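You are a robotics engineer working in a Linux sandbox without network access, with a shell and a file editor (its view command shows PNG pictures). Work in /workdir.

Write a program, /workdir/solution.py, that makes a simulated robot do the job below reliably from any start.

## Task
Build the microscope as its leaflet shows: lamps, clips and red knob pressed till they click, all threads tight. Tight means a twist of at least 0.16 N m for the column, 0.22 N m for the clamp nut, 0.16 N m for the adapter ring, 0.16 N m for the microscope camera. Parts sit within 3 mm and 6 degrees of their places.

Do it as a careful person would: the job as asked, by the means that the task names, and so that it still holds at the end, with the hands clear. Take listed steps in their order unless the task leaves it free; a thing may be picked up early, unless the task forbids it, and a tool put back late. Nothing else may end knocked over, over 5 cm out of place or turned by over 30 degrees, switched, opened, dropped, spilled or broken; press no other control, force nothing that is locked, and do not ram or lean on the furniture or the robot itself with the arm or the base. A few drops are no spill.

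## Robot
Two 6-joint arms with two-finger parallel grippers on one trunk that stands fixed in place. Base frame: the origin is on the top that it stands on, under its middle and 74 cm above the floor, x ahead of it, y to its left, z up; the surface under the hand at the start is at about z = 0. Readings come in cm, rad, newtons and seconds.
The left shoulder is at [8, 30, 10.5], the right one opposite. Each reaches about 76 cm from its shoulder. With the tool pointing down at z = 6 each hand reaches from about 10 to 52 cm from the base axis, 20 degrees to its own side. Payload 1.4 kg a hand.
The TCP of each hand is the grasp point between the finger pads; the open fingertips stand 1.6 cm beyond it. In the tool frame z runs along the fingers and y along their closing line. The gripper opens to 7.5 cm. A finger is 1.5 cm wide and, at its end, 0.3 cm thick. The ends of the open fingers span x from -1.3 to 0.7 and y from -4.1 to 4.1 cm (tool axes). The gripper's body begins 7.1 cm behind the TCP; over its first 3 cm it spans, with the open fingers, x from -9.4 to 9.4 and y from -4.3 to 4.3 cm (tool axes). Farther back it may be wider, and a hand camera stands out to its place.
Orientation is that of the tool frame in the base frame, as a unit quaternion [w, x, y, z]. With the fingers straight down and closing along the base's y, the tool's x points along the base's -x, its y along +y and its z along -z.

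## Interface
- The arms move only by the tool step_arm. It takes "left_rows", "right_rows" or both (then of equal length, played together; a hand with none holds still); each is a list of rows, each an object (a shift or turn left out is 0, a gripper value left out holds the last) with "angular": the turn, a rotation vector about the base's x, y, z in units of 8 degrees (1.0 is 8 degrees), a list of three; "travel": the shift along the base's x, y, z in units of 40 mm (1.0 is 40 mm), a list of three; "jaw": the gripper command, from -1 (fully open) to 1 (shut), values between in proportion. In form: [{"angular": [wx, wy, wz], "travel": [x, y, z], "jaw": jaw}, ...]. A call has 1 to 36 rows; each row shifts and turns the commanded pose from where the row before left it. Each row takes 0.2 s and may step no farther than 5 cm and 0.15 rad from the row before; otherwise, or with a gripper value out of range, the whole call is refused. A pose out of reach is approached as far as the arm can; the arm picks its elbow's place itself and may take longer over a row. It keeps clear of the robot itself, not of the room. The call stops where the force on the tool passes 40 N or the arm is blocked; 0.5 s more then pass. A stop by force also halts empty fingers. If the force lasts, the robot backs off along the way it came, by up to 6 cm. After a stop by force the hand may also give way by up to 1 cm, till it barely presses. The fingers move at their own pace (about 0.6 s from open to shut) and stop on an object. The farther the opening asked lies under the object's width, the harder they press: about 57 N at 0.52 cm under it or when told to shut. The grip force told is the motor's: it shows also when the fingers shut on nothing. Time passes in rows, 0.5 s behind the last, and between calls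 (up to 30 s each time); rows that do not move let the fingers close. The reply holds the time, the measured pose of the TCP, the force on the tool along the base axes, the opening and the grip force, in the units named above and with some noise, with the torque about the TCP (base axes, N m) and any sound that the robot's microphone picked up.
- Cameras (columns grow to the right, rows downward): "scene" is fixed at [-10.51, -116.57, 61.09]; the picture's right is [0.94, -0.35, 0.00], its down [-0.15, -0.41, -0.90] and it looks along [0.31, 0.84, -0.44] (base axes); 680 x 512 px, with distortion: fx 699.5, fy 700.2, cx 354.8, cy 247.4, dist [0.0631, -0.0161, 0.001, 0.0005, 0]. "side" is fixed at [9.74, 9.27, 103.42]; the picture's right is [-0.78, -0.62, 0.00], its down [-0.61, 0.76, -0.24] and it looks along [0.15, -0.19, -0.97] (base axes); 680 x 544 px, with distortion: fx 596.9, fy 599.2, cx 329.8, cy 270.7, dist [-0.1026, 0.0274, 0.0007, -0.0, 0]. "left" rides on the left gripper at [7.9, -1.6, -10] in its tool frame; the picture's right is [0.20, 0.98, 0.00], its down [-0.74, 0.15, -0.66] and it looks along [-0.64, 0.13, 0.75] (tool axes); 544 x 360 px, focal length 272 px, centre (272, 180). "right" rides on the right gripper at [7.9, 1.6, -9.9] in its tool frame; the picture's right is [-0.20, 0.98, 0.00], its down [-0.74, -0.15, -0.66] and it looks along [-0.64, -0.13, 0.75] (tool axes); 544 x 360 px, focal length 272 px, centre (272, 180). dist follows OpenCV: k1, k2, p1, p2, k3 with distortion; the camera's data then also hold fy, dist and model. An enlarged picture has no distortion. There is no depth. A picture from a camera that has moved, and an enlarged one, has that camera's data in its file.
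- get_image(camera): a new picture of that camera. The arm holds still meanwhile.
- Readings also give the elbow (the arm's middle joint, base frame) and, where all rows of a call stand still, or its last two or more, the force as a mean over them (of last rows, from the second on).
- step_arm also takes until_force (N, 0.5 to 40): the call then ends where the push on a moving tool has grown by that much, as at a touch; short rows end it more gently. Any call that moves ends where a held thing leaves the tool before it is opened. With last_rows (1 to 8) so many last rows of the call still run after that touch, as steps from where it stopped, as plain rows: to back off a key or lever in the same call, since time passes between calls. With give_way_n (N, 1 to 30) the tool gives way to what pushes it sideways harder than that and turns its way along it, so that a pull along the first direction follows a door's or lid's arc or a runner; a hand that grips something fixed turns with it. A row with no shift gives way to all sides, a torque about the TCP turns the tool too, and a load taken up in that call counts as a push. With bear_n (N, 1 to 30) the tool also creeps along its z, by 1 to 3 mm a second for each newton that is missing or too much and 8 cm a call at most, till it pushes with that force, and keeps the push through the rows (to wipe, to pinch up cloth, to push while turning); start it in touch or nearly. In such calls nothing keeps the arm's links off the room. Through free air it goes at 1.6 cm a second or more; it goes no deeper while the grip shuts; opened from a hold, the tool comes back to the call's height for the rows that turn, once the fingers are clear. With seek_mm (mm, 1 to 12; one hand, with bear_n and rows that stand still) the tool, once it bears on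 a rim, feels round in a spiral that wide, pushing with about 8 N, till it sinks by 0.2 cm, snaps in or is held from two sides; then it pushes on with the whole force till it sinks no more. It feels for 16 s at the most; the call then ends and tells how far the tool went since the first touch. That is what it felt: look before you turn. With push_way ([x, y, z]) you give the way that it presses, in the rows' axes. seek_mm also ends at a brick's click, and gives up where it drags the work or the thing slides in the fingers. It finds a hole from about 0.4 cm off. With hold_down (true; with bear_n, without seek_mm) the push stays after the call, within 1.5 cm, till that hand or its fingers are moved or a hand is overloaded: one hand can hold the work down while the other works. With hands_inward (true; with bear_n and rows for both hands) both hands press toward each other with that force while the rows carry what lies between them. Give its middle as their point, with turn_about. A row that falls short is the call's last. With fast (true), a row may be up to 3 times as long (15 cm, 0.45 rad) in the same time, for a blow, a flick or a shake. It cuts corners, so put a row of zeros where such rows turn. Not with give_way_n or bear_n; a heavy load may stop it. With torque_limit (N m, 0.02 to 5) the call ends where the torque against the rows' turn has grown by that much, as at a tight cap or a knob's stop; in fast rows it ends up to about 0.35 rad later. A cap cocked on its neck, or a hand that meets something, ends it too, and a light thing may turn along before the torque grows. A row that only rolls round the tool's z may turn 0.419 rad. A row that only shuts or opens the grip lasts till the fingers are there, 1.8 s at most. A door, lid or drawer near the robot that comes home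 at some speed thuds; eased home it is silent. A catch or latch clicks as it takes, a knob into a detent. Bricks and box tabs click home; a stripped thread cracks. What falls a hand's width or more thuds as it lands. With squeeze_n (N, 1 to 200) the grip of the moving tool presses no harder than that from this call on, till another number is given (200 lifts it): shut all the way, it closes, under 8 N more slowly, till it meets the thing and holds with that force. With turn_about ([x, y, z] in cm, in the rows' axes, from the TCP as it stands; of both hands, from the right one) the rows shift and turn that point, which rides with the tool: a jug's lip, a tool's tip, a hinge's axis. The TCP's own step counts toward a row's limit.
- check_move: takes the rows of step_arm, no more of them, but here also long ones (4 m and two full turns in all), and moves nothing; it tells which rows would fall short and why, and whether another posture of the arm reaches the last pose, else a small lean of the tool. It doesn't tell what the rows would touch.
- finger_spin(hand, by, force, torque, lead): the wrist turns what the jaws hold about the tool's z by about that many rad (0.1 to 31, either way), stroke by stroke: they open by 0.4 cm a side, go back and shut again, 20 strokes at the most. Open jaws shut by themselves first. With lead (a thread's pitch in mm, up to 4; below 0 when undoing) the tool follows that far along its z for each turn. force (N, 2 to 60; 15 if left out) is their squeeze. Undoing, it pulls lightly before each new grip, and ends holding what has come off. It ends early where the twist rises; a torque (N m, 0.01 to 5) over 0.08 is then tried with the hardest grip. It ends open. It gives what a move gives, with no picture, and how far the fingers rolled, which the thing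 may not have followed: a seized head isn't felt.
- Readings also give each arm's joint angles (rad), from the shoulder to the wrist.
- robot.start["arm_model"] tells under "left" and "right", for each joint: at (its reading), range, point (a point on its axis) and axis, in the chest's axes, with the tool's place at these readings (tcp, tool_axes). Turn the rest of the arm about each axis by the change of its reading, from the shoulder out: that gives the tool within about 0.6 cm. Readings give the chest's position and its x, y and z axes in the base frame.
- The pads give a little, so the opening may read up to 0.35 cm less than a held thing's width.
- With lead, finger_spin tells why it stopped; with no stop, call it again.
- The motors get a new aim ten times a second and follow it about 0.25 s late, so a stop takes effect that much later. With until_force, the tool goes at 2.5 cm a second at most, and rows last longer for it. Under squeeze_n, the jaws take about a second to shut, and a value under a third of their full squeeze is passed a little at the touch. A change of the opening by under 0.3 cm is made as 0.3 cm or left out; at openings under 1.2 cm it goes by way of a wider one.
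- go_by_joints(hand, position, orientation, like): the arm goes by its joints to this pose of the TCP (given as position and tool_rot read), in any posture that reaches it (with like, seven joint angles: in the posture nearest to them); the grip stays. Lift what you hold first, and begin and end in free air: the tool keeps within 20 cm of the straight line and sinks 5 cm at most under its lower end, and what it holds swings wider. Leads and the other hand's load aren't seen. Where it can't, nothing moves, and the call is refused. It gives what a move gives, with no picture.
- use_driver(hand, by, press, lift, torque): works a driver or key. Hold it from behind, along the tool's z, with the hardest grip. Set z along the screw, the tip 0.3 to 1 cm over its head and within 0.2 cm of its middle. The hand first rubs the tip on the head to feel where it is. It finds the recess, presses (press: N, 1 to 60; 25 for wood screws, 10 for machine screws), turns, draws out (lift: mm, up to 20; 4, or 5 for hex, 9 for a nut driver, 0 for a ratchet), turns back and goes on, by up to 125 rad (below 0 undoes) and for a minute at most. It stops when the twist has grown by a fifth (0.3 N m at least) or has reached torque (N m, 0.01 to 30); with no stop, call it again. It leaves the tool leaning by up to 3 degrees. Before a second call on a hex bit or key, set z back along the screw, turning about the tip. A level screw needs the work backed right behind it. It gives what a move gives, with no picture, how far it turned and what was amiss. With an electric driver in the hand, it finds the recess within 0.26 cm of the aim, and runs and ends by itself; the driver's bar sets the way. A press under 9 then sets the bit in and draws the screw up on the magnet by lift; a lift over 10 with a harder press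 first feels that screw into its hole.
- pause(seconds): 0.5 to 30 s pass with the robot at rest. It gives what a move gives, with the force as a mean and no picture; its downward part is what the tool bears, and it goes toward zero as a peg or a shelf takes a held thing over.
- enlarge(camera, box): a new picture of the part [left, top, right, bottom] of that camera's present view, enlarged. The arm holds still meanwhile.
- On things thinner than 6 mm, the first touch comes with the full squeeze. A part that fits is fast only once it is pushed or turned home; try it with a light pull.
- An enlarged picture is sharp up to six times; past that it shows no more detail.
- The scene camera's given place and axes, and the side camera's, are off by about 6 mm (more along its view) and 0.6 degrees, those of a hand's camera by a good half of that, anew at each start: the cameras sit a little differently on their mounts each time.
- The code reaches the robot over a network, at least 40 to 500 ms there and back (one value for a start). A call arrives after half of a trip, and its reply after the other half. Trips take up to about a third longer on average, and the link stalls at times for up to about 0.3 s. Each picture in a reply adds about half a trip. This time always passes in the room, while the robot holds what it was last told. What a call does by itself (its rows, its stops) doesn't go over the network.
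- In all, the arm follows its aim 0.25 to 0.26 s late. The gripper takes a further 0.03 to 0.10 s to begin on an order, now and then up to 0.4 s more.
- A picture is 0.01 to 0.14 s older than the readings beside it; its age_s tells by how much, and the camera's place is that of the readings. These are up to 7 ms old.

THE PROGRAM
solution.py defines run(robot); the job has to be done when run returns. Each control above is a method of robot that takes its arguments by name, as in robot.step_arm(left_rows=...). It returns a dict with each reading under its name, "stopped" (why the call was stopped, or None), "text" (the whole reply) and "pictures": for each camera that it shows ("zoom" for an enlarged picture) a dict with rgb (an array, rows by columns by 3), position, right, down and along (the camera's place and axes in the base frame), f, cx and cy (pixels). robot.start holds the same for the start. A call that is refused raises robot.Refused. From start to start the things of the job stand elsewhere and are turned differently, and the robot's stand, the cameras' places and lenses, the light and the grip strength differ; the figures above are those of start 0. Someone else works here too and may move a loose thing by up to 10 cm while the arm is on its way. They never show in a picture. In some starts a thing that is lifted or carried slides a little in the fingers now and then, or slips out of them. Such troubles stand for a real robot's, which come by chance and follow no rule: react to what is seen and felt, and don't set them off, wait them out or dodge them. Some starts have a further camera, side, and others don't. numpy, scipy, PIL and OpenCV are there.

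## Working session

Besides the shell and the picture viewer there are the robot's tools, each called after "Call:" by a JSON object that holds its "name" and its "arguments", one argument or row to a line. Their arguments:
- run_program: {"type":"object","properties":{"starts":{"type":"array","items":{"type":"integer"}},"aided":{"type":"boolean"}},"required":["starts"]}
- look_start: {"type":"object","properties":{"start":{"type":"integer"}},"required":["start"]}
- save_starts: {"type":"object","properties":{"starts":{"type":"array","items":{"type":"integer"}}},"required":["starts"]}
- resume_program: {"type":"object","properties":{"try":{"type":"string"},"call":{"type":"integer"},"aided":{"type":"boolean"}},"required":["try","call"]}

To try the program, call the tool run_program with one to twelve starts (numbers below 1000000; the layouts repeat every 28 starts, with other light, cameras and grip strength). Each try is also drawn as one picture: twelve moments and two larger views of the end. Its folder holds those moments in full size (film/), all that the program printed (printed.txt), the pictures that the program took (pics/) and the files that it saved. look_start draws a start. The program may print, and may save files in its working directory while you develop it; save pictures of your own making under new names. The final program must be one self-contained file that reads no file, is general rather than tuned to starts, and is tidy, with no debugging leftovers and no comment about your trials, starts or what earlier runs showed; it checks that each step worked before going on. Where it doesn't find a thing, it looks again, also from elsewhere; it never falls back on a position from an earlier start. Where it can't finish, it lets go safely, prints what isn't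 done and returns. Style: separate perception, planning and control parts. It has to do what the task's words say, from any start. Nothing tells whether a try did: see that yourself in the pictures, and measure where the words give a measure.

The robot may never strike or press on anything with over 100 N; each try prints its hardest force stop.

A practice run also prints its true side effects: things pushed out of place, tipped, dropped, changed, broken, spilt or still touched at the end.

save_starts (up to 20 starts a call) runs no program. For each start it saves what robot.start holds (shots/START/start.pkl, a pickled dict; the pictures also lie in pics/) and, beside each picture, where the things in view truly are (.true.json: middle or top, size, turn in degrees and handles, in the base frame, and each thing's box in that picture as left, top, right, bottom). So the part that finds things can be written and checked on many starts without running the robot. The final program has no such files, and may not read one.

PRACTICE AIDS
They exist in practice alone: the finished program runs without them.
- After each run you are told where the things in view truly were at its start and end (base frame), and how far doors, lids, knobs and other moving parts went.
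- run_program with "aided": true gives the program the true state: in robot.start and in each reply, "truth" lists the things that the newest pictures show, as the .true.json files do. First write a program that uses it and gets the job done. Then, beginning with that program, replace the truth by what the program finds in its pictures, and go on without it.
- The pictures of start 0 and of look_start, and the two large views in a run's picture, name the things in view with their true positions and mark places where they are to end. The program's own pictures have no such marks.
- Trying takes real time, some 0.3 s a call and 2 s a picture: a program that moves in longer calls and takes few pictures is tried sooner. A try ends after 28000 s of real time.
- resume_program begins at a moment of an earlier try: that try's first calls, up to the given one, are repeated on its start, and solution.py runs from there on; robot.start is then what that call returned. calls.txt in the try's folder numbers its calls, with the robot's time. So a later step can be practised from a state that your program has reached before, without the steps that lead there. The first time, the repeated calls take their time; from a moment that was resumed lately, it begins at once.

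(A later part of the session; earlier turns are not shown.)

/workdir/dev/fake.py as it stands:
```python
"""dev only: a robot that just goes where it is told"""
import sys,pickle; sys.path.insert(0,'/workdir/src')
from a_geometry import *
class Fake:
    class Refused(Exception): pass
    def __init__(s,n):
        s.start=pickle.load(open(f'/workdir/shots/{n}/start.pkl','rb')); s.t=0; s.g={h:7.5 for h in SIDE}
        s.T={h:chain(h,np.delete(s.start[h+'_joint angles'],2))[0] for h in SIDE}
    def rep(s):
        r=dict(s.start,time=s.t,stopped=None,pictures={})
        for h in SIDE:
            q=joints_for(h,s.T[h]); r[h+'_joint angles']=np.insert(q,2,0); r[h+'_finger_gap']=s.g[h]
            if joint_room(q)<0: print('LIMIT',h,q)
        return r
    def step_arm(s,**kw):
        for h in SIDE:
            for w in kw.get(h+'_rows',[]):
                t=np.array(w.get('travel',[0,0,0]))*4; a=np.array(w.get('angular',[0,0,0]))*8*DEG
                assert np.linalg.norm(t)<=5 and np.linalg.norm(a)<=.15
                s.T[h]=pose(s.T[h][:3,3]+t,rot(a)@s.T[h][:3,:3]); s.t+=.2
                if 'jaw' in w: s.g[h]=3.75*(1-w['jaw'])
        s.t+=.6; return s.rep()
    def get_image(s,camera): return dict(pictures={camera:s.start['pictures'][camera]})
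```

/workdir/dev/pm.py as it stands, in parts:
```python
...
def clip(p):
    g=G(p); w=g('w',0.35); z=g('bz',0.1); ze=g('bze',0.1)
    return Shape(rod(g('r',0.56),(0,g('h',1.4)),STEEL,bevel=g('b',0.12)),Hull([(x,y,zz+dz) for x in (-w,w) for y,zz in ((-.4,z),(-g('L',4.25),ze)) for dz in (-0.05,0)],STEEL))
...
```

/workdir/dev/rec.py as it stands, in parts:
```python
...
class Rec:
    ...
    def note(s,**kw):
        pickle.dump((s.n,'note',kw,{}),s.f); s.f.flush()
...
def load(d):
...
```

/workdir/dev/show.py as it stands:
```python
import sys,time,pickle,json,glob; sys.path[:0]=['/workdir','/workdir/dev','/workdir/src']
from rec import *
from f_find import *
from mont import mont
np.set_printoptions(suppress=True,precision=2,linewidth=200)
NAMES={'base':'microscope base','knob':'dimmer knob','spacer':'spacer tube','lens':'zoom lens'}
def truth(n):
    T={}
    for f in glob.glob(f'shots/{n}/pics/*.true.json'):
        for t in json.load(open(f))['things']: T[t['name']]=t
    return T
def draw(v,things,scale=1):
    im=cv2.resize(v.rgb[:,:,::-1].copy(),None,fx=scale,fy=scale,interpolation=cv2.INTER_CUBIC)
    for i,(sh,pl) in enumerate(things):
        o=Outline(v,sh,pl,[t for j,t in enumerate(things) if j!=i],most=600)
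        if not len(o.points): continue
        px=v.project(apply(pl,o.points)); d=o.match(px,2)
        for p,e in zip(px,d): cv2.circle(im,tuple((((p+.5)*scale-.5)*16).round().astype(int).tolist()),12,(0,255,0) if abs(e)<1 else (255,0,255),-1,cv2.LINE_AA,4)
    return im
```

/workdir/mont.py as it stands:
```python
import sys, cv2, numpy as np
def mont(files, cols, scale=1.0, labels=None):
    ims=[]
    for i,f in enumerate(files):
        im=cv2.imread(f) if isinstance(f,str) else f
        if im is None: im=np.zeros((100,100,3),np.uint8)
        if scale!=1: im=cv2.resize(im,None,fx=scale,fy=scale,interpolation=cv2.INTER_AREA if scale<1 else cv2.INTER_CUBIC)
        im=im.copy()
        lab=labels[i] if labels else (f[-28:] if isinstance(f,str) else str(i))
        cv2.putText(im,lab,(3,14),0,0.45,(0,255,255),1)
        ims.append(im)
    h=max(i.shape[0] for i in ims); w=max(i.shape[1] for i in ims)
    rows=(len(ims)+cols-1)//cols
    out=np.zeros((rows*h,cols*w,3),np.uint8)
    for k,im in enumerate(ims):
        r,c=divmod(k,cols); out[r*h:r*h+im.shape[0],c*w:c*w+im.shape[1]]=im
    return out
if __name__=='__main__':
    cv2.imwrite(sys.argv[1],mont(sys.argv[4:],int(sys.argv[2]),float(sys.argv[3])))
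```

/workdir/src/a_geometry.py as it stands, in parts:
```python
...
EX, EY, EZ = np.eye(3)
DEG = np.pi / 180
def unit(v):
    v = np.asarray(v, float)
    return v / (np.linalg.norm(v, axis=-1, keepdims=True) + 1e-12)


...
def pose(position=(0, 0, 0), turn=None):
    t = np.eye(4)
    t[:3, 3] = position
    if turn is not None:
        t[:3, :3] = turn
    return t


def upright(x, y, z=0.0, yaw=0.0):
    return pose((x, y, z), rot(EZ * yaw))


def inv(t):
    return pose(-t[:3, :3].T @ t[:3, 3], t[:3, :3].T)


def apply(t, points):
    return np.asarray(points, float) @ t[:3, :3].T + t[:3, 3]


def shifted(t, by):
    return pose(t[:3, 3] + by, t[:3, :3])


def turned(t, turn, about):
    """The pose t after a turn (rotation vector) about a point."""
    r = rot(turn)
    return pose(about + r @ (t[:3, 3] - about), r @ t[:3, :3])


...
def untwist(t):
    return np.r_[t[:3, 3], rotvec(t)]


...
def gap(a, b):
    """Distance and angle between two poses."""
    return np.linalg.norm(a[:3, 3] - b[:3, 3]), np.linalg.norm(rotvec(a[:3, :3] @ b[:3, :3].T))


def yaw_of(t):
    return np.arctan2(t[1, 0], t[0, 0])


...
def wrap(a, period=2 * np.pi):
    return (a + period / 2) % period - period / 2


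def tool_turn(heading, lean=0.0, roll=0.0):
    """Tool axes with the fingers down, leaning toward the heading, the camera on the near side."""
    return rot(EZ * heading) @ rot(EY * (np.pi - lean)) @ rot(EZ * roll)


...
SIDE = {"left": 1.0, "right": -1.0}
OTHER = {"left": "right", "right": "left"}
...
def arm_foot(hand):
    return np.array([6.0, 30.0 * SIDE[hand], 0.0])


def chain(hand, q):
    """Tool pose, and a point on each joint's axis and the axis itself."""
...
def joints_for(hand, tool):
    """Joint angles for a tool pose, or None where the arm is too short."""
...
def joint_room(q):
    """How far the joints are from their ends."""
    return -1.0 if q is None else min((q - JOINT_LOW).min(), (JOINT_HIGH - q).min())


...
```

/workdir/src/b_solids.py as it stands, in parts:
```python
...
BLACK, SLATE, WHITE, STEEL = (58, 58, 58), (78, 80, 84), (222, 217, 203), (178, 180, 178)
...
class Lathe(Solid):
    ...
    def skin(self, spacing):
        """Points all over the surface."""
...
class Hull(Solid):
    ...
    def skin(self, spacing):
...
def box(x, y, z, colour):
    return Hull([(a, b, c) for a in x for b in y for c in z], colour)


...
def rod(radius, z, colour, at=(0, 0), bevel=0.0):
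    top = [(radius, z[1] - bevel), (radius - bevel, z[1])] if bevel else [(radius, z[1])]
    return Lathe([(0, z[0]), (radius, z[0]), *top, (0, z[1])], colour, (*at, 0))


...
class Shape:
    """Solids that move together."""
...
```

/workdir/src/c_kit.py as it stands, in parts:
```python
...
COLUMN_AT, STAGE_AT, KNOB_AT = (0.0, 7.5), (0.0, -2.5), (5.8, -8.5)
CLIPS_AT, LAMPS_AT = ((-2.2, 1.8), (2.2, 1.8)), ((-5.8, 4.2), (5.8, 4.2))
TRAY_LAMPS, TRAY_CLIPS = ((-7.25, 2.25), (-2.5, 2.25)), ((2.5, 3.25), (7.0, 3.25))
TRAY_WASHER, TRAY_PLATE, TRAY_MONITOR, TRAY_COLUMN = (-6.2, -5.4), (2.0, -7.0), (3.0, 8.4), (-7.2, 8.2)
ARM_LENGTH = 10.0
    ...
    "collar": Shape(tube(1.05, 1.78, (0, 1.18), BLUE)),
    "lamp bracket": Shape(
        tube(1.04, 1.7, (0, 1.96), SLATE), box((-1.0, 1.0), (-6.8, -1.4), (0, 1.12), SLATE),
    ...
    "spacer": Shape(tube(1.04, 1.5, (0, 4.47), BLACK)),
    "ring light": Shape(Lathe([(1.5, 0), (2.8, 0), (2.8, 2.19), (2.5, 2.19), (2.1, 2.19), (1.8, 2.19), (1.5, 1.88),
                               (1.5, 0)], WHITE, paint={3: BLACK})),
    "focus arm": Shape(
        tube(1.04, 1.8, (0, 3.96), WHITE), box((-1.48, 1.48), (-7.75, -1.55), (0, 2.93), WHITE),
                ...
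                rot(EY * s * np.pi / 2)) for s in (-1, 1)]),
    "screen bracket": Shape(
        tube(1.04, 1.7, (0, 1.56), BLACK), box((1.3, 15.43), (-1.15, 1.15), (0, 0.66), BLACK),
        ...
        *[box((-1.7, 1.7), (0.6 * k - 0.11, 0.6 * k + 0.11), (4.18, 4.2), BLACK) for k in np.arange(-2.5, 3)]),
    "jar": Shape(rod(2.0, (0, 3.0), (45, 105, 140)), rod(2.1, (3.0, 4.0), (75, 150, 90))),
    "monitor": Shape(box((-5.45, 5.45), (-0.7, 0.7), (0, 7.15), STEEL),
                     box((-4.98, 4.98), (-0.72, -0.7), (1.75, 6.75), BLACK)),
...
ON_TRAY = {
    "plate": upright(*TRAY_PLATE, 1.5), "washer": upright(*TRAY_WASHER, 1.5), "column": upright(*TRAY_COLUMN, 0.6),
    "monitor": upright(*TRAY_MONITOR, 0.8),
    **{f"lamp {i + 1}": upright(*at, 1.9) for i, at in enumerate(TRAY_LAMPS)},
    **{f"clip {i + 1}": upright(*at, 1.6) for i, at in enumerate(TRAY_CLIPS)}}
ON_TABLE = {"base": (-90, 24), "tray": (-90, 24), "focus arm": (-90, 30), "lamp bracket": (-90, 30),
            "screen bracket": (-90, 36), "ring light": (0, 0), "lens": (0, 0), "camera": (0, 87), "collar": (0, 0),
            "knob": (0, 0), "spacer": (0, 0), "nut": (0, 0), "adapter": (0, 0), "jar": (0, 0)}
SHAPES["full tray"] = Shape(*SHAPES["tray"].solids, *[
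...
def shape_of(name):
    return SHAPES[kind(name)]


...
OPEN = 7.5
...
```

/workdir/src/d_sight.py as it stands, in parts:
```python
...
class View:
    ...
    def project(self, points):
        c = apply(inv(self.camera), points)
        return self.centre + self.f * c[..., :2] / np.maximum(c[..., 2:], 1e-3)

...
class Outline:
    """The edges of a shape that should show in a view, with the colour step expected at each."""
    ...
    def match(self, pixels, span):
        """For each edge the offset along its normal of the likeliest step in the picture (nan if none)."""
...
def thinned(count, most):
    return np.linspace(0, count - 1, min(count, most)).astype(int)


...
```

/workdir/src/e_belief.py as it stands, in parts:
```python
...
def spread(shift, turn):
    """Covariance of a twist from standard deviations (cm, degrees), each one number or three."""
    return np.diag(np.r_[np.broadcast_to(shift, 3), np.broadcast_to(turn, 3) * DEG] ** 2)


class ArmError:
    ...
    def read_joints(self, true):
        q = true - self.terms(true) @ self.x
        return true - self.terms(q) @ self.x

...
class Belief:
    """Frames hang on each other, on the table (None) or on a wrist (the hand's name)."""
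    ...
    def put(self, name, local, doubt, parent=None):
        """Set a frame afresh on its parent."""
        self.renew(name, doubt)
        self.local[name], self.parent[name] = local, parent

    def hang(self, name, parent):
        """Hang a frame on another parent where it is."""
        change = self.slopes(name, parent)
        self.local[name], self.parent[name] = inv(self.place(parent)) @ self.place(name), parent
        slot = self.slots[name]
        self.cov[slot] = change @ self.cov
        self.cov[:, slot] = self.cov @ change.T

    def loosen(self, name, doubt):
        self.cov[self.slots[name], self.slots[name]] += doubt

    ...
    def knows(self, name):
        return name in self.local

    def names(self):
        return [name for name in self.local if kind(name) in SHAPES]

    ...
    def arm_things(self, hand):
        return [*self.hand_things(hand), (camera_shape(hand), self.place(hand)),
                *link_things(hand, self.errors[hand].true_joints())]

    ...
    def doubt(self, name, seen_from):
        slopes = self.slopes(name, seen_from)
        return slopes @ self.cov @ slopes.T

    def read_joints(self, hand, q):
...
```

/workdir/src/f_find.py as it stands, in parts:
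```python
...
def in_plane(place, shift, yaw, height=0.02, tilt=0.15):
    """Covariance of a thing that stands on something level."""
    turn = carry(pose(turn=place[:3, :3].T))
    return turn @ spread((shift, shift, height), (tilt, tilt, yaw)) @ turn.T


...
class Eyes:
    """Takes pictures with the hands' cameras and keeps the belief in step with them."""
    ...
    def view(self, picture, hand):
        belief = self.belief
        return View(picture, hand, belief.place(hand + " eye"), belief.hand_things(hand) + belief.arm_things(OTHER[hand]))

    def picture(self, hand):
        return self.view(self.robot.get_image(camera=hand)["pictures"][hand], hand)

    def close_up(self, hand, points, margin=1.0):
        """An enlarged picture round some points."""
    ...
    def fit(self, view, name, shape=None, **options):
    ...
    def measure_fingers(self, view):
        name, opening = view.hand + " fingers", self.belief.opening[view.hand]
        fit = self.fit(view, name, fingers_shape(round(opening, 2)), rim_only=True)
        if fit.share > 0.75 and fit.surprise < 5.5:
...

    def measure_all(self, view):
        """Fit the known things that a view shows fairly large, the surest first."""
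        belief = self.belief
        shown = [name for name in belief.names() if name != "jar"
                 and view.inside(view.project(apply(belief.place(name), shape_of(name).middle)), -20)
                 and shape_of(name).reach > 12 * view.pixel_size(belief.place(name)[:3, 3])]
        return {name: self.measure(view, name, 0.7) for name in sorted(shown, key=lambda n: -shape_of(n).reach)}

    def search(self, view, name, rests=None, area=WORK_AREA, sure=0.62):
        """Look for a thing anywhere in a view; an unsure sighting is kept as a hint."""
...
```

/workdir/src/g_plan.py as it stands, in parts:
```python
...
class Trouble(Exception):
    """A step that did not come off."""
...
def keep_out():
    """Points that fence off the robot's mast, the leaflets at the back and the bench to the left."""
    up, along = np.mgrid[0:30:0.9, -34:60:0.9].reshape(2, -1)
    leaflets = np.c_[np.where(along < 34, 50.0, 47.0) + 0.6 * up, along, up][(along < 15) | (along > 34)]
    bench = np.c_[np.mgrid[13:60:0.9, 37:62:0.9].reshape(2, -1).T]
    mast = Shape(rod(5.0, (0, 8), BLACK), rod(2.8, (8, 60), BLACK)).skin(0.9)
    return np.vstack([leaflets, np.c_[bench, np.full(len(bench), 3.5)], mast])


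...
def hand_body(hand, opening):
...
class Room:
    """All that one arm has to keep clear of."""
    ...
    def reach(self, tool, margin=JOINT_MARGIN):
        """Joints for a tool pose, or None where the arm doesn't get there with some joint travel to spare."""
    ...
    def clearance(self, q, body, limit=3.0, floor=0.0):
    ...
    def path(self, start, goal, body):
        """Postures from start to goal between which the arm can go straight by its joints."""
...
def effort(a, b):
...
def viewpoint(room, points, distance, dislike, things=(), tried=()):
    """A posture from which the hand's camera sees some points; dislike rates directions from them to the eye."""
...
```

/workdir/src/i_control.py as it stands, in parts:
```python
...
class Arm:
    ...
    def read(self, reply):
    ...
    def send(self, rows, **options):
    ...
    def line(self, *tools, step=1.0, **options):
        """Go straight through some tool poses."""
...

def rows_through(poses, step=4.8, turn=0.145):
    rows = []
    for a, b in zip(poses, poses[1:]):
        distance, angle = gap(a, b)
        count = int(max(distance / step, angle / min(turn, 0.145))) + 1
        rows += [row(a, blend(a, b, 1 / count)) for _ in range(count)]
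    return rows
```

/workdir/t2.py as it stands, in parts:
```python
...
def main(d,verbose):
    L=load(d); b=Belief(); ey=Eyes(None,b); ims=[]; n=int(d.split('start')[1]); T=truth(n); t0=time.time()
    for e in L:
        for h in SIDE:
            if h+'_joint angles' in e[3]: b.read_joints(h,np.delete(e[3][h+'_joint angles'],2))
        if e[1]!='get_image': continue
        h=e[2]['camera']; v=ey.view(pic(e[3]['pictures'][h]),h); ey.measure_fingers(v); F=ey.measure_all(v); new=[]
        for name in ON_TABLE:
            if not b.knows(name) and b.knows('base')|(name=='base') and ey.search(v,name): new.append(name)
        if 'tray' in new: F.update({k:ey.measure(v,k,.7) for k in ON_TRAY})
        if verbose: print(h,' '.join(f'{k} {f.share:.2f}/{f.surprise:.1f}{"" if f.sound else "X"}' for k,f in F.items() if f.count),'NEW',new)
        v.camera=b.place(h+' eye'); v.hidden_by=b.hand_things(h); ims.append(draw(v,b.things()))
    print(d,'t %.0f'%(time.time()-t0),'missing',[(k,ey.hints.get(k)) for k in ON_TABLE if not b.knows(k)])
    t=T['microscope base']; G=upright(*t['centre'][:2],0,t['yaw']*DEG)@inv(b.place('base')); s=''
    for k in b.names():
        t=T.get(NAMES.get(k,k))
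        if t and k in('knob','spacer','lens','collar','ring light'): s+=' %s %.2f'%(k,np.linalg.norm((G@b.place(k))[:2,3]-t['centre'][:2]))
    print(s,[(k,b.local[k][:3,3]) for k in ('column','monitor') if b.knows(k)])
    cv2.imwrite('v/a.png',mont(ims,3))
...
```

View /workdir/v/a.png

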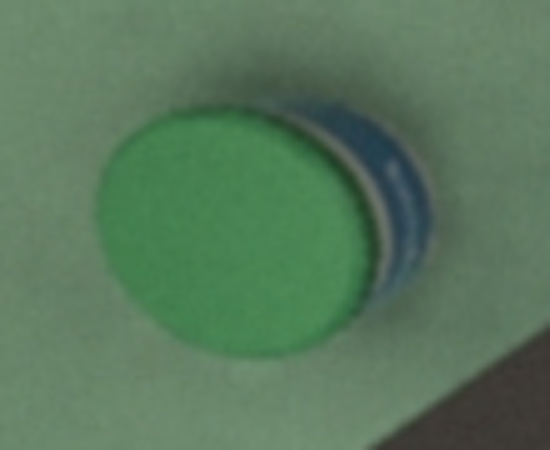

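```bash
cd /workdir; python - <<'E'
s=open('src/c_kit.py').read()
s=s.replace('''    "jar": Shape(rod(2.0, (0, 3.0), (45, 105, 140)), rod(2.1, (3.0, 4.0), (75, 150, 90))),\n''','').replace(', "jar": (0, 0)}','}')
s=s.replace("(-7.2, 8.2)","(-7.15, 8.1)")
open('src/c_kit.py','w').write(s)
s=open('src/f_find.py').read()
s=s.replace('''if name != "jar"
                 and view.inside''','''
                 if view.inside''').replace("belief.names() \n","belief.names()\n")
open('src/f_find.py','w').write(s)
s=open('src/g_plan.py').read()
s=s.replace('''    bench = np.c_[np.mgrid[13:60:0.9, 37:62:0.9].reshape(2, -1).T]
    mast = Shape(rod(5.0, (0, 8), BLACK), rod(2.8, (8, 60), BLACK)).skin(0.9)
    return np.vstack([leaflets, np.c_[bench, np.full(len(bench), 3.5)], mast])''','''    others = Shape(box((13, 60), (37, 62), (0, 3.5), BLACK), box((50.5, 60), (14, 37), (0, 5), BLACK),
                   rod(5.0, (0, 8), BLACK), rod(2.8, (8, 60), BLACK))
    return np.vstack([leaflets, others.skin(0.9)])''').replace("np.where(along < 34, 50.0, 47.0)","np.where(along < 34, 51.0, 47.0)")
open('src/g_plan.py','w').write(s)
E
cat > src/h_grasp.py <<'E'
from g_plan import *

# =====================================================================================
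# Planning, part 2: where each part belongs, and how to hold it on its way there.
# =====================================================================================

PAD = np.array([(x, 0, z) for x in np.arange(-2.5, 0.6, 0.1) for z in np.arange(-0.8, 1.45, 0.1)
                if x > -0.57 - 0.86 * (1.44 - z)])
LEANS = np.arange(-35, 91, 7) * DEG


class Grip:
    """Two opposite faces of a part: their distance, the heights they span, and the fingertips' height.

    Flat faces are met with the hand heading along them; round ones (along is None) from any side."""

    def __init__(self, width, span, tip, at=(0, 0), along=None, cost=0.0):
        self.width, self.span, self.tip, self.at, self.along, self.cost = width, span, tip, at, along, cost
        self.opening = min(width + 1.3, OPEN)

    def headings(self):
        return np.arange(0, 360, 12) * DEG if self.along is None else (self.along * DEG, (self.along + 180) * DEG)

    def tool(self, heading, lean):
        """The tool's pose in the part's frame."""
        turn = tool_turn(heading, lean)
        pad = PAD @ turn.T
        height = pad[:, 2] - pad[:, 2].min() + self.tip
        middle = pad[(height >= self.span[0]) & (height <= self.span[1])].mean(0)
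        return pose((*(self.at - middle[:2]), self.tip - pad[:, 2].min()), turn)


class Part:
    """seat is the part's pose on the base and depth its way from first touch to there; slide is how much of that
    way it may go by itself, and lift how far it has to rise out of its holder."""

    def __init__(self, seat, depth, grips, slide=0.0, lift=0.0, any_yaw=True):
        self.seat, self.depth, self.grips, self.slide, self.lift, self.any_yaw = seat, depth, grips, slide, lift, any_yaw


def on_column(z):
    return upright(*COLUMN_AT, z)


def over_stage(z):
    return upright(*STAGE_AT, z)


COLUMN_TOP = 22.6
PARTS = {
    "knob": Part(upright(*KNOB_AT, 2.3), 1.05, [Grip(2.22, (0, 1.55), 0.3)]),
    "plate": Part(over_stage(2.0), 0.33, [Grip(5.98, (0, 0.56), -0.1)], slide=0.5, lift=0.3),
    **{f"clip {i + 1}": Part(upright(*at, 2.95), 0.7, [Grip(1.14, (0.2, 1.15), 0.2)], lift=0.7, any_yaw=False)
       for i, at in enumerate(CLIPS_AT)},
    **{f"lamp {i + 1}": Part(upright(*at, 3.22), 1.0, [Grip(1.5, (0, 2.3), 0.35)], lift=1.0, any_yaw=False)
       for i, at in enumerate(LAMPS_AT)},
    "column": Part(on_column(2.6), 1.43, [Grip(2.0, (5, 18), z, cost=0.01 * z) for z in (7, 10, 13, 15.5)], lift=2.0),
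    "collar": Part(on_column(7.57), COLUMN_TOP - 7.57, [Grip(3.56, (0, 1.18), 0.25)], slide=11),
    "lamp bracket": Part(on_column(8.75), COLUMN_TOP - 8.75,
                         [Grip(2.0, (0, 1.12), 0.25, (0, y), 90) for y in (-3.0, -4.2, -5.2)]
                         + [Grip(3.4, (0, 1.96), 0.25), Grip(6.6, (0, 0.95), 0.2, (0, -ARM_LENGTH), cost=0.5)],
                         slide=10, any_yaw=False),
    "spacer": Part(on_column(10.71), COLUMN_TOP - 10.71, [Grip(3.0, (0, 4.47), z) for z in (1.2, 2.6)], slide=8),
    "ring light": Part(over_stage(9.03), 0.67, [Grip(5.6, (0, 2.19), 0.9)]),
    "focus arm": Part(on_column(15.18), COLUMN_TOP - 15.18,
                      [Grip(3.6, (0, 3.96), z) for z in (0.8, 2.0)] + [Grip(5.2, (0, 2.96), 0.8, (0, -ARM_LENGTH), cost=0.5)],
                      slide=3, any_yaw=False),
    "screen bracket": Part(on_column(19.14), COLUMN_TOP - 19.14,
                           [Grip(2.3, (0, 1.76), 0.25, (x, 0), 0) for x in (5, 7.5)] + [Grip(3.4, (0, 1.56), 0.25)],
                           any_yaw=False),
    "washer": Part(on_column(20.87), COLUMN_TOP - 20.87, [Grip(3.0, (0, 0.28), -0.3)], slide=0.6, lift=0.5),
    "nut": Part(on_column(21.15), COLUMN_TOP - 21.15, [Grip(3.6, (0.8, 2.1), 0.5)]),
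    "lens": Part(over_stage(12.17), 5.97, [Grip(3.42, (6.5, 8.89), 6.75)]),
    "adapter": Part(over_stage(21.06), 0.57, [Grip(3.6, (0, 1.78), 0.25)]),
    "camera": Part(over_stage(22.84), 0.57, [Grip(4.64, (0.95, 4.18), z, along=a) for a in (0, 90) for z in (1.2, 2.2)]),
    "monitor": Part(upright(9.47, COLUMN_AT[1], 19.8), 1.1,
                    [Grip(1.4, (0, 7.15), z, (x, 0), 0) for x in (-3.5, 0, 3.5) for z in (3.5, 5.0)], lift=1.5, any_yaw=False),
}


def least_clearance(room, tools, body, limit=1.0):
    """The least clearance over some tool poses; -1 if one is out of reach."""
    postures = [room.reach(tool) for tool in tools]
    if any(q is None for q in postures):
        return -1.0
    least = limit
    for q in postures:
        least = min(least, room.clearance(q, body, limit))
        if least < 0:
            break
    return least


def way_out(room, tool, body, length=4.5):
    """The pose at the end of the freest straight way out from a tool pose, or None."""
    here, back = least_clearance(room, [tool], body), -tool[:3, 2]
    best, most = None, 0.0
    for far in (length, 0.6 * length, 1.6 * length):
        for way in (back, EZ, unit(back + EZ), unit(back * (1, 1, 0)), unit(back * (1, 1, 0.3))):
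            tools = [shifted(tool, s * way) for s in np.linspace(0, far, 2 + int(far / 0.8))[1:]]
            end = least_clearance(room, tools[-1:], body, 1.6) if way.any() else -1
            if end > most + 0.1 and least_clearance(room, tools, body) > min(here - 0.08, 0.35):
                best, most = tools[-1], end
        if most > 1.2:
            break
    return best if most > 0.5 else None


class Putting:
    """How a held part is brought home: its yaw on the seat, how far it slides by itself, and a cost."""

    def __init__(self, room, name, grip, hold, yaw):
        part, self.yaw, self.cost = PARTS[name], yaw, np.inf
        self.tool = room.belief.place("base") @ part.seat @ upright(0, 0, 0, yaw) @ hold
        shut, ajar = (hand_body(room.hand, round(min(grip.width + more, OPEN), 1)) for more in (0, 0.9))
        clear = least_clearance(room, [shifted(self.tool, EZ * (part.depth + 1.0))], shut)
        heights = np.linspace(part.depth, 0, 2 + int(part.depth / 0.8)) if part.slide > 1 else (part.depth, part.slide)
        self.slide = np.inf
        for height in heights if clear > 0.15 else ():
            here = least_clearance(room, [shifted(self.tool, EZ * height)], ajar)
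            if here < (0.5 if height > part.slide > 1 or self.slide <= part.slide else 0.03):
                break
            self.slide, clear = height, min(clear, here)
        if self.slide <= part.slide:
            room_left = min(joint_room(room.reach(shifted(self.tool, EZ * z))) for z in (self.slide, part.depth + 1.0))
            self.cost = tight_cost(clear) + 0.15 * self.slide + 4 * max(0, 0.2 - room_left)


def tight_cost(clearance):
    return 0.25 / (clearance + 0.1)


def puttings(room, name, grip, hold):
    """The ways to put a part home that is held so (the tool's pose in its frame), the best first."""
    yaws = np.arange(0, 360, 12) * DEG if PARTS[name].any_yaw else [0.0]
    return sorted([p for p in (Putting(room, name, grip, hold, yaw) for yaw in yaws) if p.cost < np.inf],
                  key=lambda p: p.cost)


class Taking:
    def __init__(self, hand, grip, heading, lean, cost):
        self.hand, self.grip, self.heading, self.lean, self.cost = hand, grip, heading, lean, cost
        self.hold = grip.tool(heading, lean)


def takings(belief, name, hands=tuple(SIDE)):
    """The ways to take a part so that it can be put home, the best first."""
    part, place, found = PARTS[name], belief.place(name), []
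    for hand in hands:
        room, later = Room(belief, hand, other_arm=False), Room(belief, hand, [name], other_arm=False)
        for grip in part.grips:
            body = hand_body(hand, round(grip.opening, 1))
            for lean in LEANS:
                onward = None
                for heading in grip.headings():
                    hold = grip.tool(heading, lean)
                    tools = [place @ hold, shifted(place @ hold, EZ * (part.lift + 1.5))]
                    clear = least_clearance(room, tools[:1], body, 0.6) if room.reach(tools[1]) is not None else -1
                    if clear < 0.1:
                        continue
                    if onward is None or not part.any_yaw:
                        onward = puttings(later, name, grip, hold)
                    if onward:
                        cost = (tight_cost(clear) + onward[0].cost + grip.cost + 0.5 * abs(lean - 20 * DEG)
                                + 4 * max(0, 0.2 - joint_room(room.reach(tools[1])))
                                + 0.1 * np.abs(room.reach(tools[0])[4:] - (np.pi / 2, 0)).sum())
                        found.append(Taking(hand, grip, heading, lean, cost))
    return sorted(found, key=lambda taking: taking.cost)
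E
cat > t3.py <<'E'
import sys; sys.path.insert(0,'dev')
from show import *
from h_grasp import *
import pickle
def world(n):
    T=truth(n); b=Belief(); s=pickle.load(open(f'shots/{n}/start.pkl','rb'))
    for h in SIDE: b.read_joints(h,np.delete(s[h+'_joint angles'],2))
    off={'lamp bracket':(0,5.8),'focus arm':(0,5.4),'screen bracket':(-6.87,0)}
    for k in ON_TABLE:
        t=T.get(NAMES.get(k,k))
        if t: b.put(k,upright(*t['centre'][:2],0,t['yaw']*DEG)@upright(*off.get(k,(0,0))),spread(.1,1))
    t=T['stage plate']; b.put('tray',upright(*t['centre'][:2],0,t['yaw']*DEG)@upright(-2,7),spread(.1,1))
    for k,l in ON_TRAY.items(): b.put(k,l,spread(.1,1),'tray')
    for k,p in (('nut',(30,27)),('adapter',(22,28)),('camera',(16,17))): b.put(k,upright(*p,0,.3),spread(.1,1))
    return b
if __name__=='__main__':
  for n in map(int,sys.argv[1:]):
    b=world(n); print('start',n)
    for k,p in PARTS.items():
        t0=time.time(); ts=takings(b,k); s=f'{k} {time.time()-t0:.1f}s n={len(ts)}'
        for h in SIDE:
            for t in [t for t in ts if t.hand==h][:1]:
                pu=puttings(Room(b,h,[k],other_arm=False),k,t.grip,t.hold)[0]; z=pu.tool[:3,1]
                s+=f' | {h} c{t.cost:.1f} g{p.grips.index(t.grip)} lean {t.lean/DEG:.0f} hd {wrap(t.heading+yaw_of(b.place(k)))/DEG:.0f}->{wrap(np.arctan2(z[1],z[0])-np.pi/2)/DEG:.0f} slide {pu.slide:.1f}'
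        print(s); b.put(k,p.seat,spread(.1,1),'base')
E
python t3.py 0 19 26
```

```text
start 0
knob 4.1s n=103 | left c1.4 g0 lean 14 hd -77->-48 slide 0.0 | right c1.4 g0 lean 28 hd 55->-0 slide 0.0
plate 1.6s n=187 | right c1.4 g0 lean 21 hd -27->84 slide 0.3
clip 1 0.9s n=40 | right c0.8 g0 lean 21 hd -15->-24 slide 0.0
clip 2 0.7s n=65 | right c0.8 g0 lean 21 hd -15->-24 slide 0.0
lamp 1 0.8s n=7 | right c1.0 g0 lean 35 hd 9->0 slide 0.0
lamp 2 0.6s n=8 | right c1.1 g0 lean 35 hd 21->12 slide 0.0
column 3.2s n=377 | left c1.1 g1 lean 63 hd -63->-72 slide 0.0 | right c0.9 g2 lean 35 hd -3->-12 slide 0.0
collar 1.2s n=17 | right c2.7 g0 lean 35 hd 82->48 slide 7.9
lamp bracket 2.3s n=17 | right c1.8 g2 lean 42 hd -2->6 slide 0.0
spacer 2.3s n=108 | left c1.2 g1 lean 49 hd -27->-36 slide 1.6 | right c1.1 g1 lean 49 hd 69->48 slide 1.6
ring light 1.2s n=108 | right c1.4 g0 lean 21 hd 9->12 slide 0.0
focus arm 2.4s n=48 | left c1.1 g1 lean 49 hd -29->-24 slide 0.0 | right c0.8 g1 lean 42 hd 19->24 slide 0.0
screen bracket 0.7s n=0
washer 0.6s n=38 | left c1.2 g0 lean 49 hd -75->-60 slide 0.6 | right c1.2 g0 lean 35 hd -27->48 slide 0.6
nut 0.6s n=0
lens 1.0s n=115 | left c1.4 g0 lean 42 hd -29->-72 slide 0.0 | right c1.3 g0 lean 35 hd 55->60 slide 0.0
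adapter 0.7s n=14 | left c1.7 g0 lean 35 hd 17->-36 slide 0.0 | right c1.7 g0 lean 35 hd 89->72 slide 0.0
camera 0.9s n=16 | left c1.0 g1 lean 42 hd 17->-72 slide 0.0 | right c0.8 g3 lean 35 hd 107->30 slide 0.0
monitor 0.4s n=0
start 19
knob 1.7s n=210 | left c1.3 g0 lean 14 hd -41->-52 slide 0.0 | right c1.3 g0 lean 14 hd 67->-52 slide 0.0
plate 1.3s n=187 | right c1.4 g0 lean 21 hd -45->80 slide 0.3
clip 1 0.6s n=41 | right c0.8 g0 lean 21 hd -33->-28 slide 0.0
clip 2 0.7s n=65 | right c0.8 g0 lean 21 hd -33->-28 slide 0.0
lamp 1 0.5s n=7 | right c1.0 g0 lean 35 hd -9->-4 slide 0.0
lamp 2 0.5s n=8 | right c1.0 g0 lean 35 hd 3->8 slide 0.0
column 2.4s n=322 | right c0.8 g3 lean 28 hd -9->-4 slide 0.0
collar 1.1s n=48 | left c2.8 g0 lean 42 hd -65->-52 slide 7.1 | right c2.7 g0 lean 35 hd 67->44 slide 7.9
lamp bracket 2.0s n=22 | left c2.6 g3 lean 42 hd -56->-52 slide 6.2 | right c1.7 g2 lean 42 hd -2->2 slide 0.0
spacer 2.5s n=114 | left c1.1 g1 lean 49 hd -46->-40 slide 1.6 | right c1.1 g1 lean 49 hd 62->44 slide 1.6
ring light 1.2s n=156 | right c1.4 g0 lean 21 hd 5->8 slide 0.0
focus arm 2.1s n=39 | left c1.4 g2 lean 42 hd -35->-28 slide 0.0 | right c0.7 g1 lean 35 hd 13->20 slide 0.0
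screen bracket 0.7s n=7 | right c1.8 g2 lean 35 hd 55->56 slide 0.0
washer 0.6s n=72 | right c1.1 g0 lean 28 hd -33->32 slide 0.6
nut 0.6s n=12 | left c1.0 g0 lean 42 hd -7->-52 slide 0.0 | right c0.9 g0 lean 35 hd 65->32 slide 0.0
lens 0.9s n=107 | left c1.4 g0 lean 42 hd -11->-76 slide 0.0 | right c1.4 g0 lean 42 hd 73->56 slide 0.0
adapter 0.7s n=14 | left c1.7 g0 lean 35 hd 17->-76 slide 0.0 | right c1.7 g0 lean 35 hd 89->68 slide 0.0
camera 0.7s n=18 | left c1.0 g1 lean 42 hd 17->-76 slide 0.0 | right c0.8 g3 lean 35 hd 107->26 slide 0.0
monitor 0.2s n=0
start 26
knob 1.6s n=132 | left c1.3 g0 lean 14 hd -31->-59 slide 0.0 | right c1.3 g0 lean 21 hd 65->133 slide 0.0
plate 1.4s n=187 | right c1.4 g0 lean 21 hd -21->73 slide 0.3
clip 1 0.6s n=41 | right c0.9 g0 lean 21 hd 15->13 slide 0.0
clip 2 0.7s n=68 | right c0.8 g0 lean 21 hd -21->-23 slide 0.0
lamp 1 0.6s n=6 | right c1.0 g0 lean 35 hd -9->-11 slide 0.0
lamp 2 0.5s n=8 | right c1.0 g0 lean 35 hd 3->1 slide 0.0
column 2.6s n=322 | left c1.2 g2 lean 77 hd -57->-59 slide 0.0 | right c0.8 g3 lean 28 hd 3->13 slide 0.0
collar 1.0s n=22 | right c2.7 g0 lean 35 hd 69->37 slide 7.9
lamp bracket 2.0s n=16 | right c1.7 g2 lean 42 hd 0->-5 slide 0.0
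spacer 2.3s n=95 | left c1.1 g1 lean 49 hd -25->-47 slide 1.6 | right c1.1 g1 lean 49 hd 71->37 slide 1.6
ring light 1.1s n=88 | right c1.4 g0 lean 21 hd 13->1 slide 0.0
focus arm 2.4s n=40 | left c1.0 g1 lean 49 hd -14->-23 slide 0.0 | right c0.8 g1 lean 42 hd 22->13 slide 0.0
screen bracket 0.6s n=0
washer 0.7s n=58 | left c1.3 g0 lean 49 hd -69->-71 slide 0.6 | right c1.1 g0 lean 35 hd 3->37 slide 0.6
nut 0.6s n=2 | right c0.9 g0 lean 35 hd 65->25 slide 0.0
lens 0.9s n=103 | left c1.4 g0 lean 42 hd -12->-83 slide 0.0 | right c1.4 g0 lean 42 hd 60->73 slide 0.0
adapter 0.7s n=23 | left c1.7 g0 lean 35 hd 17->-47 slide 0.0 | right c1.7 g0 lean 35 hd 89->61 slide 0.0
camera 0.7s n=17 | left c1.0 g1 lean 42 hd 17->-71 slide 0.0 | right c0.8 g3 lean 35 hd 107->31 slide 0.0
monitor 0.2s n=0
```

```bash
cd /workdir
cat >> src/i_control.py <<'E'
E
python - <<'E'
s=open('src/i_control.py').read().replace("from g_plan","from h_grasp")
s=s.replace('''

def rows_through''','''
    def settle(self, tool, within=0.08, tries=4):
        """Go to a pose and make up for what the soft joints leave over."""
        for _ in range(tries):
            self.line(tool, step=0.7)
            distance, angle = gap(self.tool, tool)
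            if distance < within and angle < 0.8 * DEG:
                break

    def open(self, opening):
        if abs(opening - self.belief.opening[self.hand]) > 0.15:
            self.send([{"jaw": float(np.clip(1 - 2 * opening / OPEN, -1, 1))}])

    def shut(self, force=200):
        self.send([{"jaw": 1.0}], squeeze_n=force)
        return self.belief.opening[self.hand]


def rows_through''')
open('src/i_control.py','w').write(s)
E
cat > src/j_job.py <<'E'
from i_control import *

# =====================================================================================
# The job.
# =====================================================================================

UNSURVEYED = [(Shape(box((11, 50), (-55, 36), (0, 9.7), BLACK), box((31, 50), (-43, -22), (9, 21), BLACK)), np.eye(4))]
SURVEY = (("left", (33, -9), 1.0), ("left", (38, 12), 1.0), ("left", (20, 8), 1.0), ("left", (22, 26), 1.0),
          ("left", (30, -8), 0.6), ("right", (33, -13), 1.0), ("right", (32, -27), 1.0), ("right", (34, -42), 1.0))


def log(*words):
    pass


def rest_pose(hand):
    return pose(arm_foot(hand) + (19, 5 * SIDE[hand], 21), tool_turn(15 * DEG * SIDE[hand], 24 * DEG))


def corners_of(belief, name):
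    skin = shape_of(name).skin(1.0)
    return apply(belief.place(name), skin[thinned(len(skin), 60)])


class Builder:
    def __init__(self, robot, belief=None):
        self.robot, self.belief = robot, belief or Belief()
        self.eyes = Eyes(robot, self.belief)
        self.arms = {hand: Arm(robot, self.belief, hand) for hand in SIDE}

    def room(self, hand, **options):
        unseen = [] if all(self.belief.knows(name) for name in ON_TABLE) else UNSURVEYED
        return Room(self.belief, hand, extra=unseen, **options)

    def rise(self, arm):
        """Up from the start pose, straight at first, leaning out as the wrist needs it."""
        tool = arm.tool
        across = np.cross(EZ, unit((tool[:3, 3] - arm_foot(arm.hand)) * (1, 1, 0)))
        stages = [(tool[2, 3] + 2.5, 3), (18, 13)] + [(25.5, 29)] * (arm.hand == "right")
        raised = [(shifted(tool, EZ * (z - tool[2, 3])), lean) for z, lean in stages]
        arm.line(*[turned(t, -across * lean * DEG, t[:3, 3]) for t, lean in raised], step=1.5)

    def park(self, hand):
        self.arms[hand].go(joints_for(hand, rest_pose(hand)), self.room(hand))

    def go(self, hand, q, later=()):
        """Move one arm, and first the other one out of its way, also for the tool poses that come later."""
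        arm, body = self.arms[hand], self.room(hand).body()
        stops = [q] + [joints_for(hand, tool) for tool in later]
        crowded, alone = self.room(hand), self.room(hand, other_arm=False)
        if any(crowded.clearance(s, body) < alone.clearance(s, body) or self.arms_apart(hand, s) < 3 for s in stops):
            self.park(OTHER[hand])
        try:
            arm.go(q, self.room(hand))
        except Trouble:
            self.park(OTHER[hand])
            arm.go(q, self.room(hand))

    def arms_apart(self, hand, q):
        points = apply(chain(hand, q)[0], hand_body(hand, OPEN).points)
        return min(shape.distance(place, points, 5.0) for shape, place in self.belief.arm_things(OTHER[hand]))

    def look_round(self, hand, sure=0.62):
        view = self.eyes.picture(hand)
        self.eyes.measure_fingers(view)
        self.eyes.measure_all(view)
        for name in ON_TABLE:
            if not self.belief.knows(name) and (name == "base" or self.belief.knows("base")):
                if self.eyes.search(view, name, sure=sure - 0.15 * (name == "tray")) and name == "tray":
                    self.eyes.measure_all(view)

    def survey(self):
        for arm in self.arms.values():
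            self.rise(arm)
        for hand, spot, steepness in SURVEY:
            self.go(hand, viewpoint(self.room(hand), [(*spot, 0)], 30, lambda way: 4 * abs(steepness - way[2])))
            self.look_round(hand)
        for attempt in range(3):
            for name in ON_TABLE:
                if not self.belief.knows(name) and name in self.eyes.hints:
                    spot = self.eyes.hints.pop(name)[1]
                    hand = "left" if spot[1] > -5 else "right"
                    log("hint", name, spot)
                    self.go(hand, viewpoint(self.room(hand), [spot], 20 + shape_of(name).reach,
                                            lambda way: 4 * abs(1 - 0.15 * attempt - way[2])))
                    self.look_round(hand, 0.55)

    def inspect(self, hand, name, also=()):
        """Measure a thing, and maybe others, in an enlarged picture."""
        view = self.eyes.close_up(hand, corners_of(self.belief, name))
        for other in also:
            self.eyes.measure(view, other)
        return self.eyes.measure(view, name)

    def take(self, name, taking):
        belief, hand, grip = self.belief, taking.hand, taking.grip
        arm = self.arms[hand]
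        tool = belief.place(name) @ taking.hold
        hover = way_out(self.room(hand, other_arm=False), tool, hand_body(hand, round(grip.opening, 1)))
        arm.open(grip.opening)
        self.go(hand, joints_for(hand, hover), [tool])
        offset = hover[:3, 3] - tool[:3, 3]
        belief.loosen(name, in_plane(belief.place(name), 0.15, 0 if PARTS[name].any_yaw else 1.5))
        self.eyes.measure_all(self.eyes.picture(hand))
        if not self.inspect(hand, name).sound:
            raise Trouble(f"{name} is not where it was")
        arm.line(shifted(belief.place(name) @ taking.hold, 0.5 * offset))
        self.inspect(hand, name)
        arm.settle(belief.place(name) @ taking.hold, 0.12, 3)
        log("at grasp", untwist(inv(belief.place(name) @ taking.hold) @ arm.tool))
        width = arm.shut()
        log("width", width, grip.width)
        belief.hang(name, hand + " fingers")
        local = belief.local[name]
        middle = apply(local, (*grip.at, grip.tip + 0.5))
        belief.put(name, shifted(local, -EY * middle[1]), spread(0.12, (2.5, 2.5, 0 if PARTS[name].any_yaw else 4)), hand + " fingers")
        arm.line(shifted(arm.tool, EZ * (PARTS[name].lift + 1.5)), step=0.6)
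        self.inspect(hand, name)
        log("in hand", untwist(inv(inv(taking.hold)) @ belief.local[name]))

    def watch(self, hand, name, points):
        """Bring a hand's camera to where it sees some points across the other camera's line of sight."""
        belief = self.belief
        first = unit(belief.place(OTHER[hand] + " eye")[:3, 3] - np.mean(points, axis=0))
        things = belief.things([name]) + belief.arm_things(OTHER[hand])
        q = viewpoint(self.room(hand), points, 20, lambda way: 3 * abs(way @ first) ** 2 + 2 * abs(way[2] - 0.4), things)
        if effort(q, self.arms[hand].joints) > 3:
            self.arms[hand].go(q)

    def bring(self, name, taking):
        belief, hand, part = self.belief, taking.hand, PARTS[name]
        arm = self.arms[hand]
        hold = lambda: inv(belief.place(name)) @ arm.tool
        putting = puttings(self.room(hand, other_arm=False), name, taking.grip, hold())[0]
        seat = lambda z: belief.place("base") @ part.seat @ upright(0, 0, z, putting.yaw)
        self.go(hand, joints_for(hand, seat(part.depth + 1.0) @ hold()), [putting.tool])
        miss = lambda: untwist(inv(seat(0)) @ belief.place(name)) * (1, 1, 1, 57, 57, 57)
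        belief.loosen(name, spread(0.05, 1))
        self.eyes.measure(self.eyes.picture(hand), "base")
        self.inspect(hand, name, ["base"])
        log("own", miss(), np.sqrt(np.diag(belief.doubt(name, "base"))))
        self.watch(OTHER[hand], name, corners_of(belief, name))
        self.eyes.measure(self.eyes.picture(OTHER[hand]), "base")
        self.inspect(OTHER[hand], name, ["base"])
        log("both", miss(), np.sqrt(np.diag(belief.doubt(name, "base"))))
        for _ in range(5):
            arm.line(seat(part.depth + 0.35) @ hold())
            log("moved", miss())
            for eye in SIDE:
                self.inspect(eye, name, ["base"])
            log("seen", miss())
            if np.hypot(*miss()[:2]) < 0.07:
                break
        return seat, hold, miss
E
cat > dev/devrun.py <<'E'
"""dev only: logging, overlays, checkpoints"""
import sys,os,time,pickle,traceback; sys.path[:0]=['/workdir/dev','/workdir/src']
from rec import Rec
import j_job, f_find
from j_job import *
np.set_printoptions(suppress=True,precision=2,linewidth=200)
class D: pass
def log(*w):
    D.f.write(f'{D.rec.n-1+D.n0} '+' '.join('%.2f'%x if isinstance(x,float) else str(x) for x in w)+'\n'); D.f.flush()
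def overlay(eyes,view,name,fit):
    view.dev=getattr(view,'dev',[]); sh=shape_of(name)
    o=Outline(view,sh,fit.place,eyes.belief.things([name]),300) if fit.count else None
    if o is not None and len(o.points):
        px=view.project(apply(fit.place,o.points)); D.rec.note(n=view.n,name=name,px=px.astype(np.float32),ok=np.abs(o.match(px,2*fit.tolerance))<fit.tolerance)
def start(robot,n0=0):
    D.rec=Rec(robot); D.f=open('log.txt','w'); D.n0=n0
    for m in list(sys.modules.values()):
        if getattr(m,'__file__',None) and '/workdir/src/' in m.__file__: m.log=log
    om,ov=Eyes.measure,Eyes.view
    def view(s,*a):
        v=ov(s,*a); v.n=D.rec.n-1; return v
    def measure(s,v,name,*a,**k):
        f=om(s,v,name,*a,**k)
        if f.count: log('   fit',v.hand[0],name,f.count,'%.2f/%.1f'%(f.share,f.surprise),'' if f.sound else 'BAD'); overlay(s,v,name,f)
        return f
    Eyes.view,Eyes.measure=view,measure
    return D.rec
def save(b,tag,**kw):
    pickle.dump(dict(belief=b.belief,call=D.rec.n-1+D.n0,**kw),open(f'state_{tag}.pkl','wb')); log('SAVED',tag)
E
cat > dev/ov.py <<'E'
"""python dev/ov.py RUN n n n : pictures with fit overlays -> v/a.png"""
import sys,glob; sys.path[:0]=['/workdir/dev','/workdir']
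from rec import *
from mont import mont
d=sorted(glob.glob('/workdir/runs/'+sys.argv[1]+'*'))[-1]; L=load(d); n0=int(open(d+'/log.txt').readline().split()[0]) if 0 else 0
import os
if os.path.exists(d+'/n0'): n0=int(open(d+'/n0').read())
ims=[]; labs=[]; plain='-p' in sys.argv
for n in [int(a)-n0 for a in sys.argv[2:] if a[0]!='-']:
    im=cv2.imread(glob.glob(f'{d}/im/{n:04d}_*')[0]); im=(255*(im/255.)**.85).astype(np.uint8)
    for e in L:
        if e[1]=='note' and e[2].get('n')==n and not plain:
            for p,ok in zip(e[2]['px'],e[2]['ok']): cv2.circle(im,tuple((p*16).round().astype(int).tolist()),10,(0,255,0) if ok else (255,0,255),-1,cv2.LINE_AA,4)
    ims.append(im); labs.append(str(n+n0))
cv2.imwrite('/workdir/v/a.png',mont(ims,min(3,len(ims)) if len(ims)!=4 else 2,1,labs))
E
cat > solution.py <<'E'
import sys; sys.path.insert(0,'/workdir/dev')
from devrun import *
def run(robot):
    robot=start(robot); b=Builder(robot); B=b.belief
    b.survey(); log('missing',[k for k in ON_TABLE if not B.knows(k)]); save(b,'survey')
    for name in ('knob','clip 1','lamp 1'):
        t=takings(B,name)[0]; log('TAKE',name,t.hand,t.lean/DEG); b.take(name,t); seat,hold,miss=b.bring(name,t); a=b.arms[t.hand]; save(b,name,t=t)
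        h=t.hand
        def tell(r): log(r['stopped'],r['time'],miss(),r[h+'_ft_force'],r['text'].split('\n')[-3:] if 0 else [l for l in r['text'].split('\n') if not l.startswith((h,'time','chest'))])
        tell(a.line(seat(PARTS[name].depth-0.25)@hold(),step=.2))
        tell(a.send([{}]*4,bear_n=12,seek_mm=4,push_way=[0,0,-1]))
        for e in SIDE: b.inspect(e,name,['base'])
        log(miss())
        for F in (20,30):
            tell(a.send([{}]*8,bear_n=F,push_way=[0,0,-1]))
        for e in SIDE: b.inspect(e,name,['base'])
        log(miss())
        a.open(t.grip.width+.9); B.hang(name,'base'); B.loosen(name,spread(.1,2))
        room=b.room(h); a.line(way_out(room,a.tool,room.body()))
        for e in SIDE: b.inspect(e,name,['base'])
        log('END',miss())
E
cat >> dev/fake.py <<'E'
E
python -c "import solution"
```

```text
(no output)
```

Call:
{"name": "run_program", "arguments": {
  "starts": [0]
}}

```text
start 0: the program ran to its end; ended at 239 s after 141 calls; force stops 1, the hardest at 40 N; side effects: none; picture: runs/011_start0/film.png
truly, at the start (base frame, cm): microscope base middle [37.6, -6.6, 2.0], turned -84.0 degrees; stage plate middle [25.7, -41.9, 1.8], turned -75.0 degrees; collar middle [12.3, 4.8, 0.6], turned -98.0 degrees; lamp bracket middle [28.3, 8.7, 1.0], turned -92.0 degrees; ring light middle [44.2, -21.2, 1.1], turned -75.0 degrees; spacer tube middle [22.8, 17.0, 2.3], turned -99.0 degrees; focus arm middle [30.8, -21.0, 2.0], turned -89.0 degrees; screen bracket middle [45.6, 17.5, 0.9], turned -104.0 degrees; brass washer middle [25.2, -33.6, 1.7], turned -75.0 degrees; zoom lens middle [34.6, 21.3, 4.8], turned -89.0 degrees; small monitor middle [40.9, -39.0, 4.4], turned -75.0 degrees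; stage clip middle [34.0, -40.3, 1.9], turned -75.0 degrees; spot lamp middle [31.1, -31.0, 4.4], turned -75.0 degrees; stage clip middle [35.1, -44.7, 1.9], turned -75.0 degrees; spot lamp middle [32.3, -35.6, 4.4], turned -75.0 degrees; dimmer knob middle [32.1, 15.3, 0.9], turned -65.0 degrees
truly, at the end (base frame, cm): microscope base middle [37.6, -6.5, 2.0], turned -84.0 degrees; stage plate middle [25.1, -41.4, 1.8], turned -77.0 degrees; collar middle [12.3, 4.8, 0.6], turned -98.0 degrees; lamp bracket middle [28.3, 8.7, 1.0], turned -92.0 degrees; ring light middle [44.2, -21.2, 1.1], turned -75.0 degrees; spacer tube middle [22.8, 17.0, 2.3], turned -99.0 degrees; focus arm middle [30.8, -21.0, 2.0], turned -89.0 degrees; screen bracket middle [45.6, 17.5, 0.9], turned -104.0 degrees; brass washer middle [24.9, -33.2, 1.7], turned -77.0 degrees; zoom lens middle [34.6, 21.3, 4.8], turned -89.0 degrees; small monitor middle [40.4, -39.1, 4.4], turned -77.0 degrees; stage clip middle [37.4, -3.6, 3.2], turned -110.0 degrees; spot lamp middle [39.9, -0.3, 5.7], turned -90.0 degrees; stage clip middle [34.4, -44.4, 1.9], turned -83.0 degrees; spot lamp middle [31.7, -35.5, 4.3], turned -76.0 degrees; dimmer knob middle [29.7, -13.2, 3.2], turned -122.0 degrees
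```

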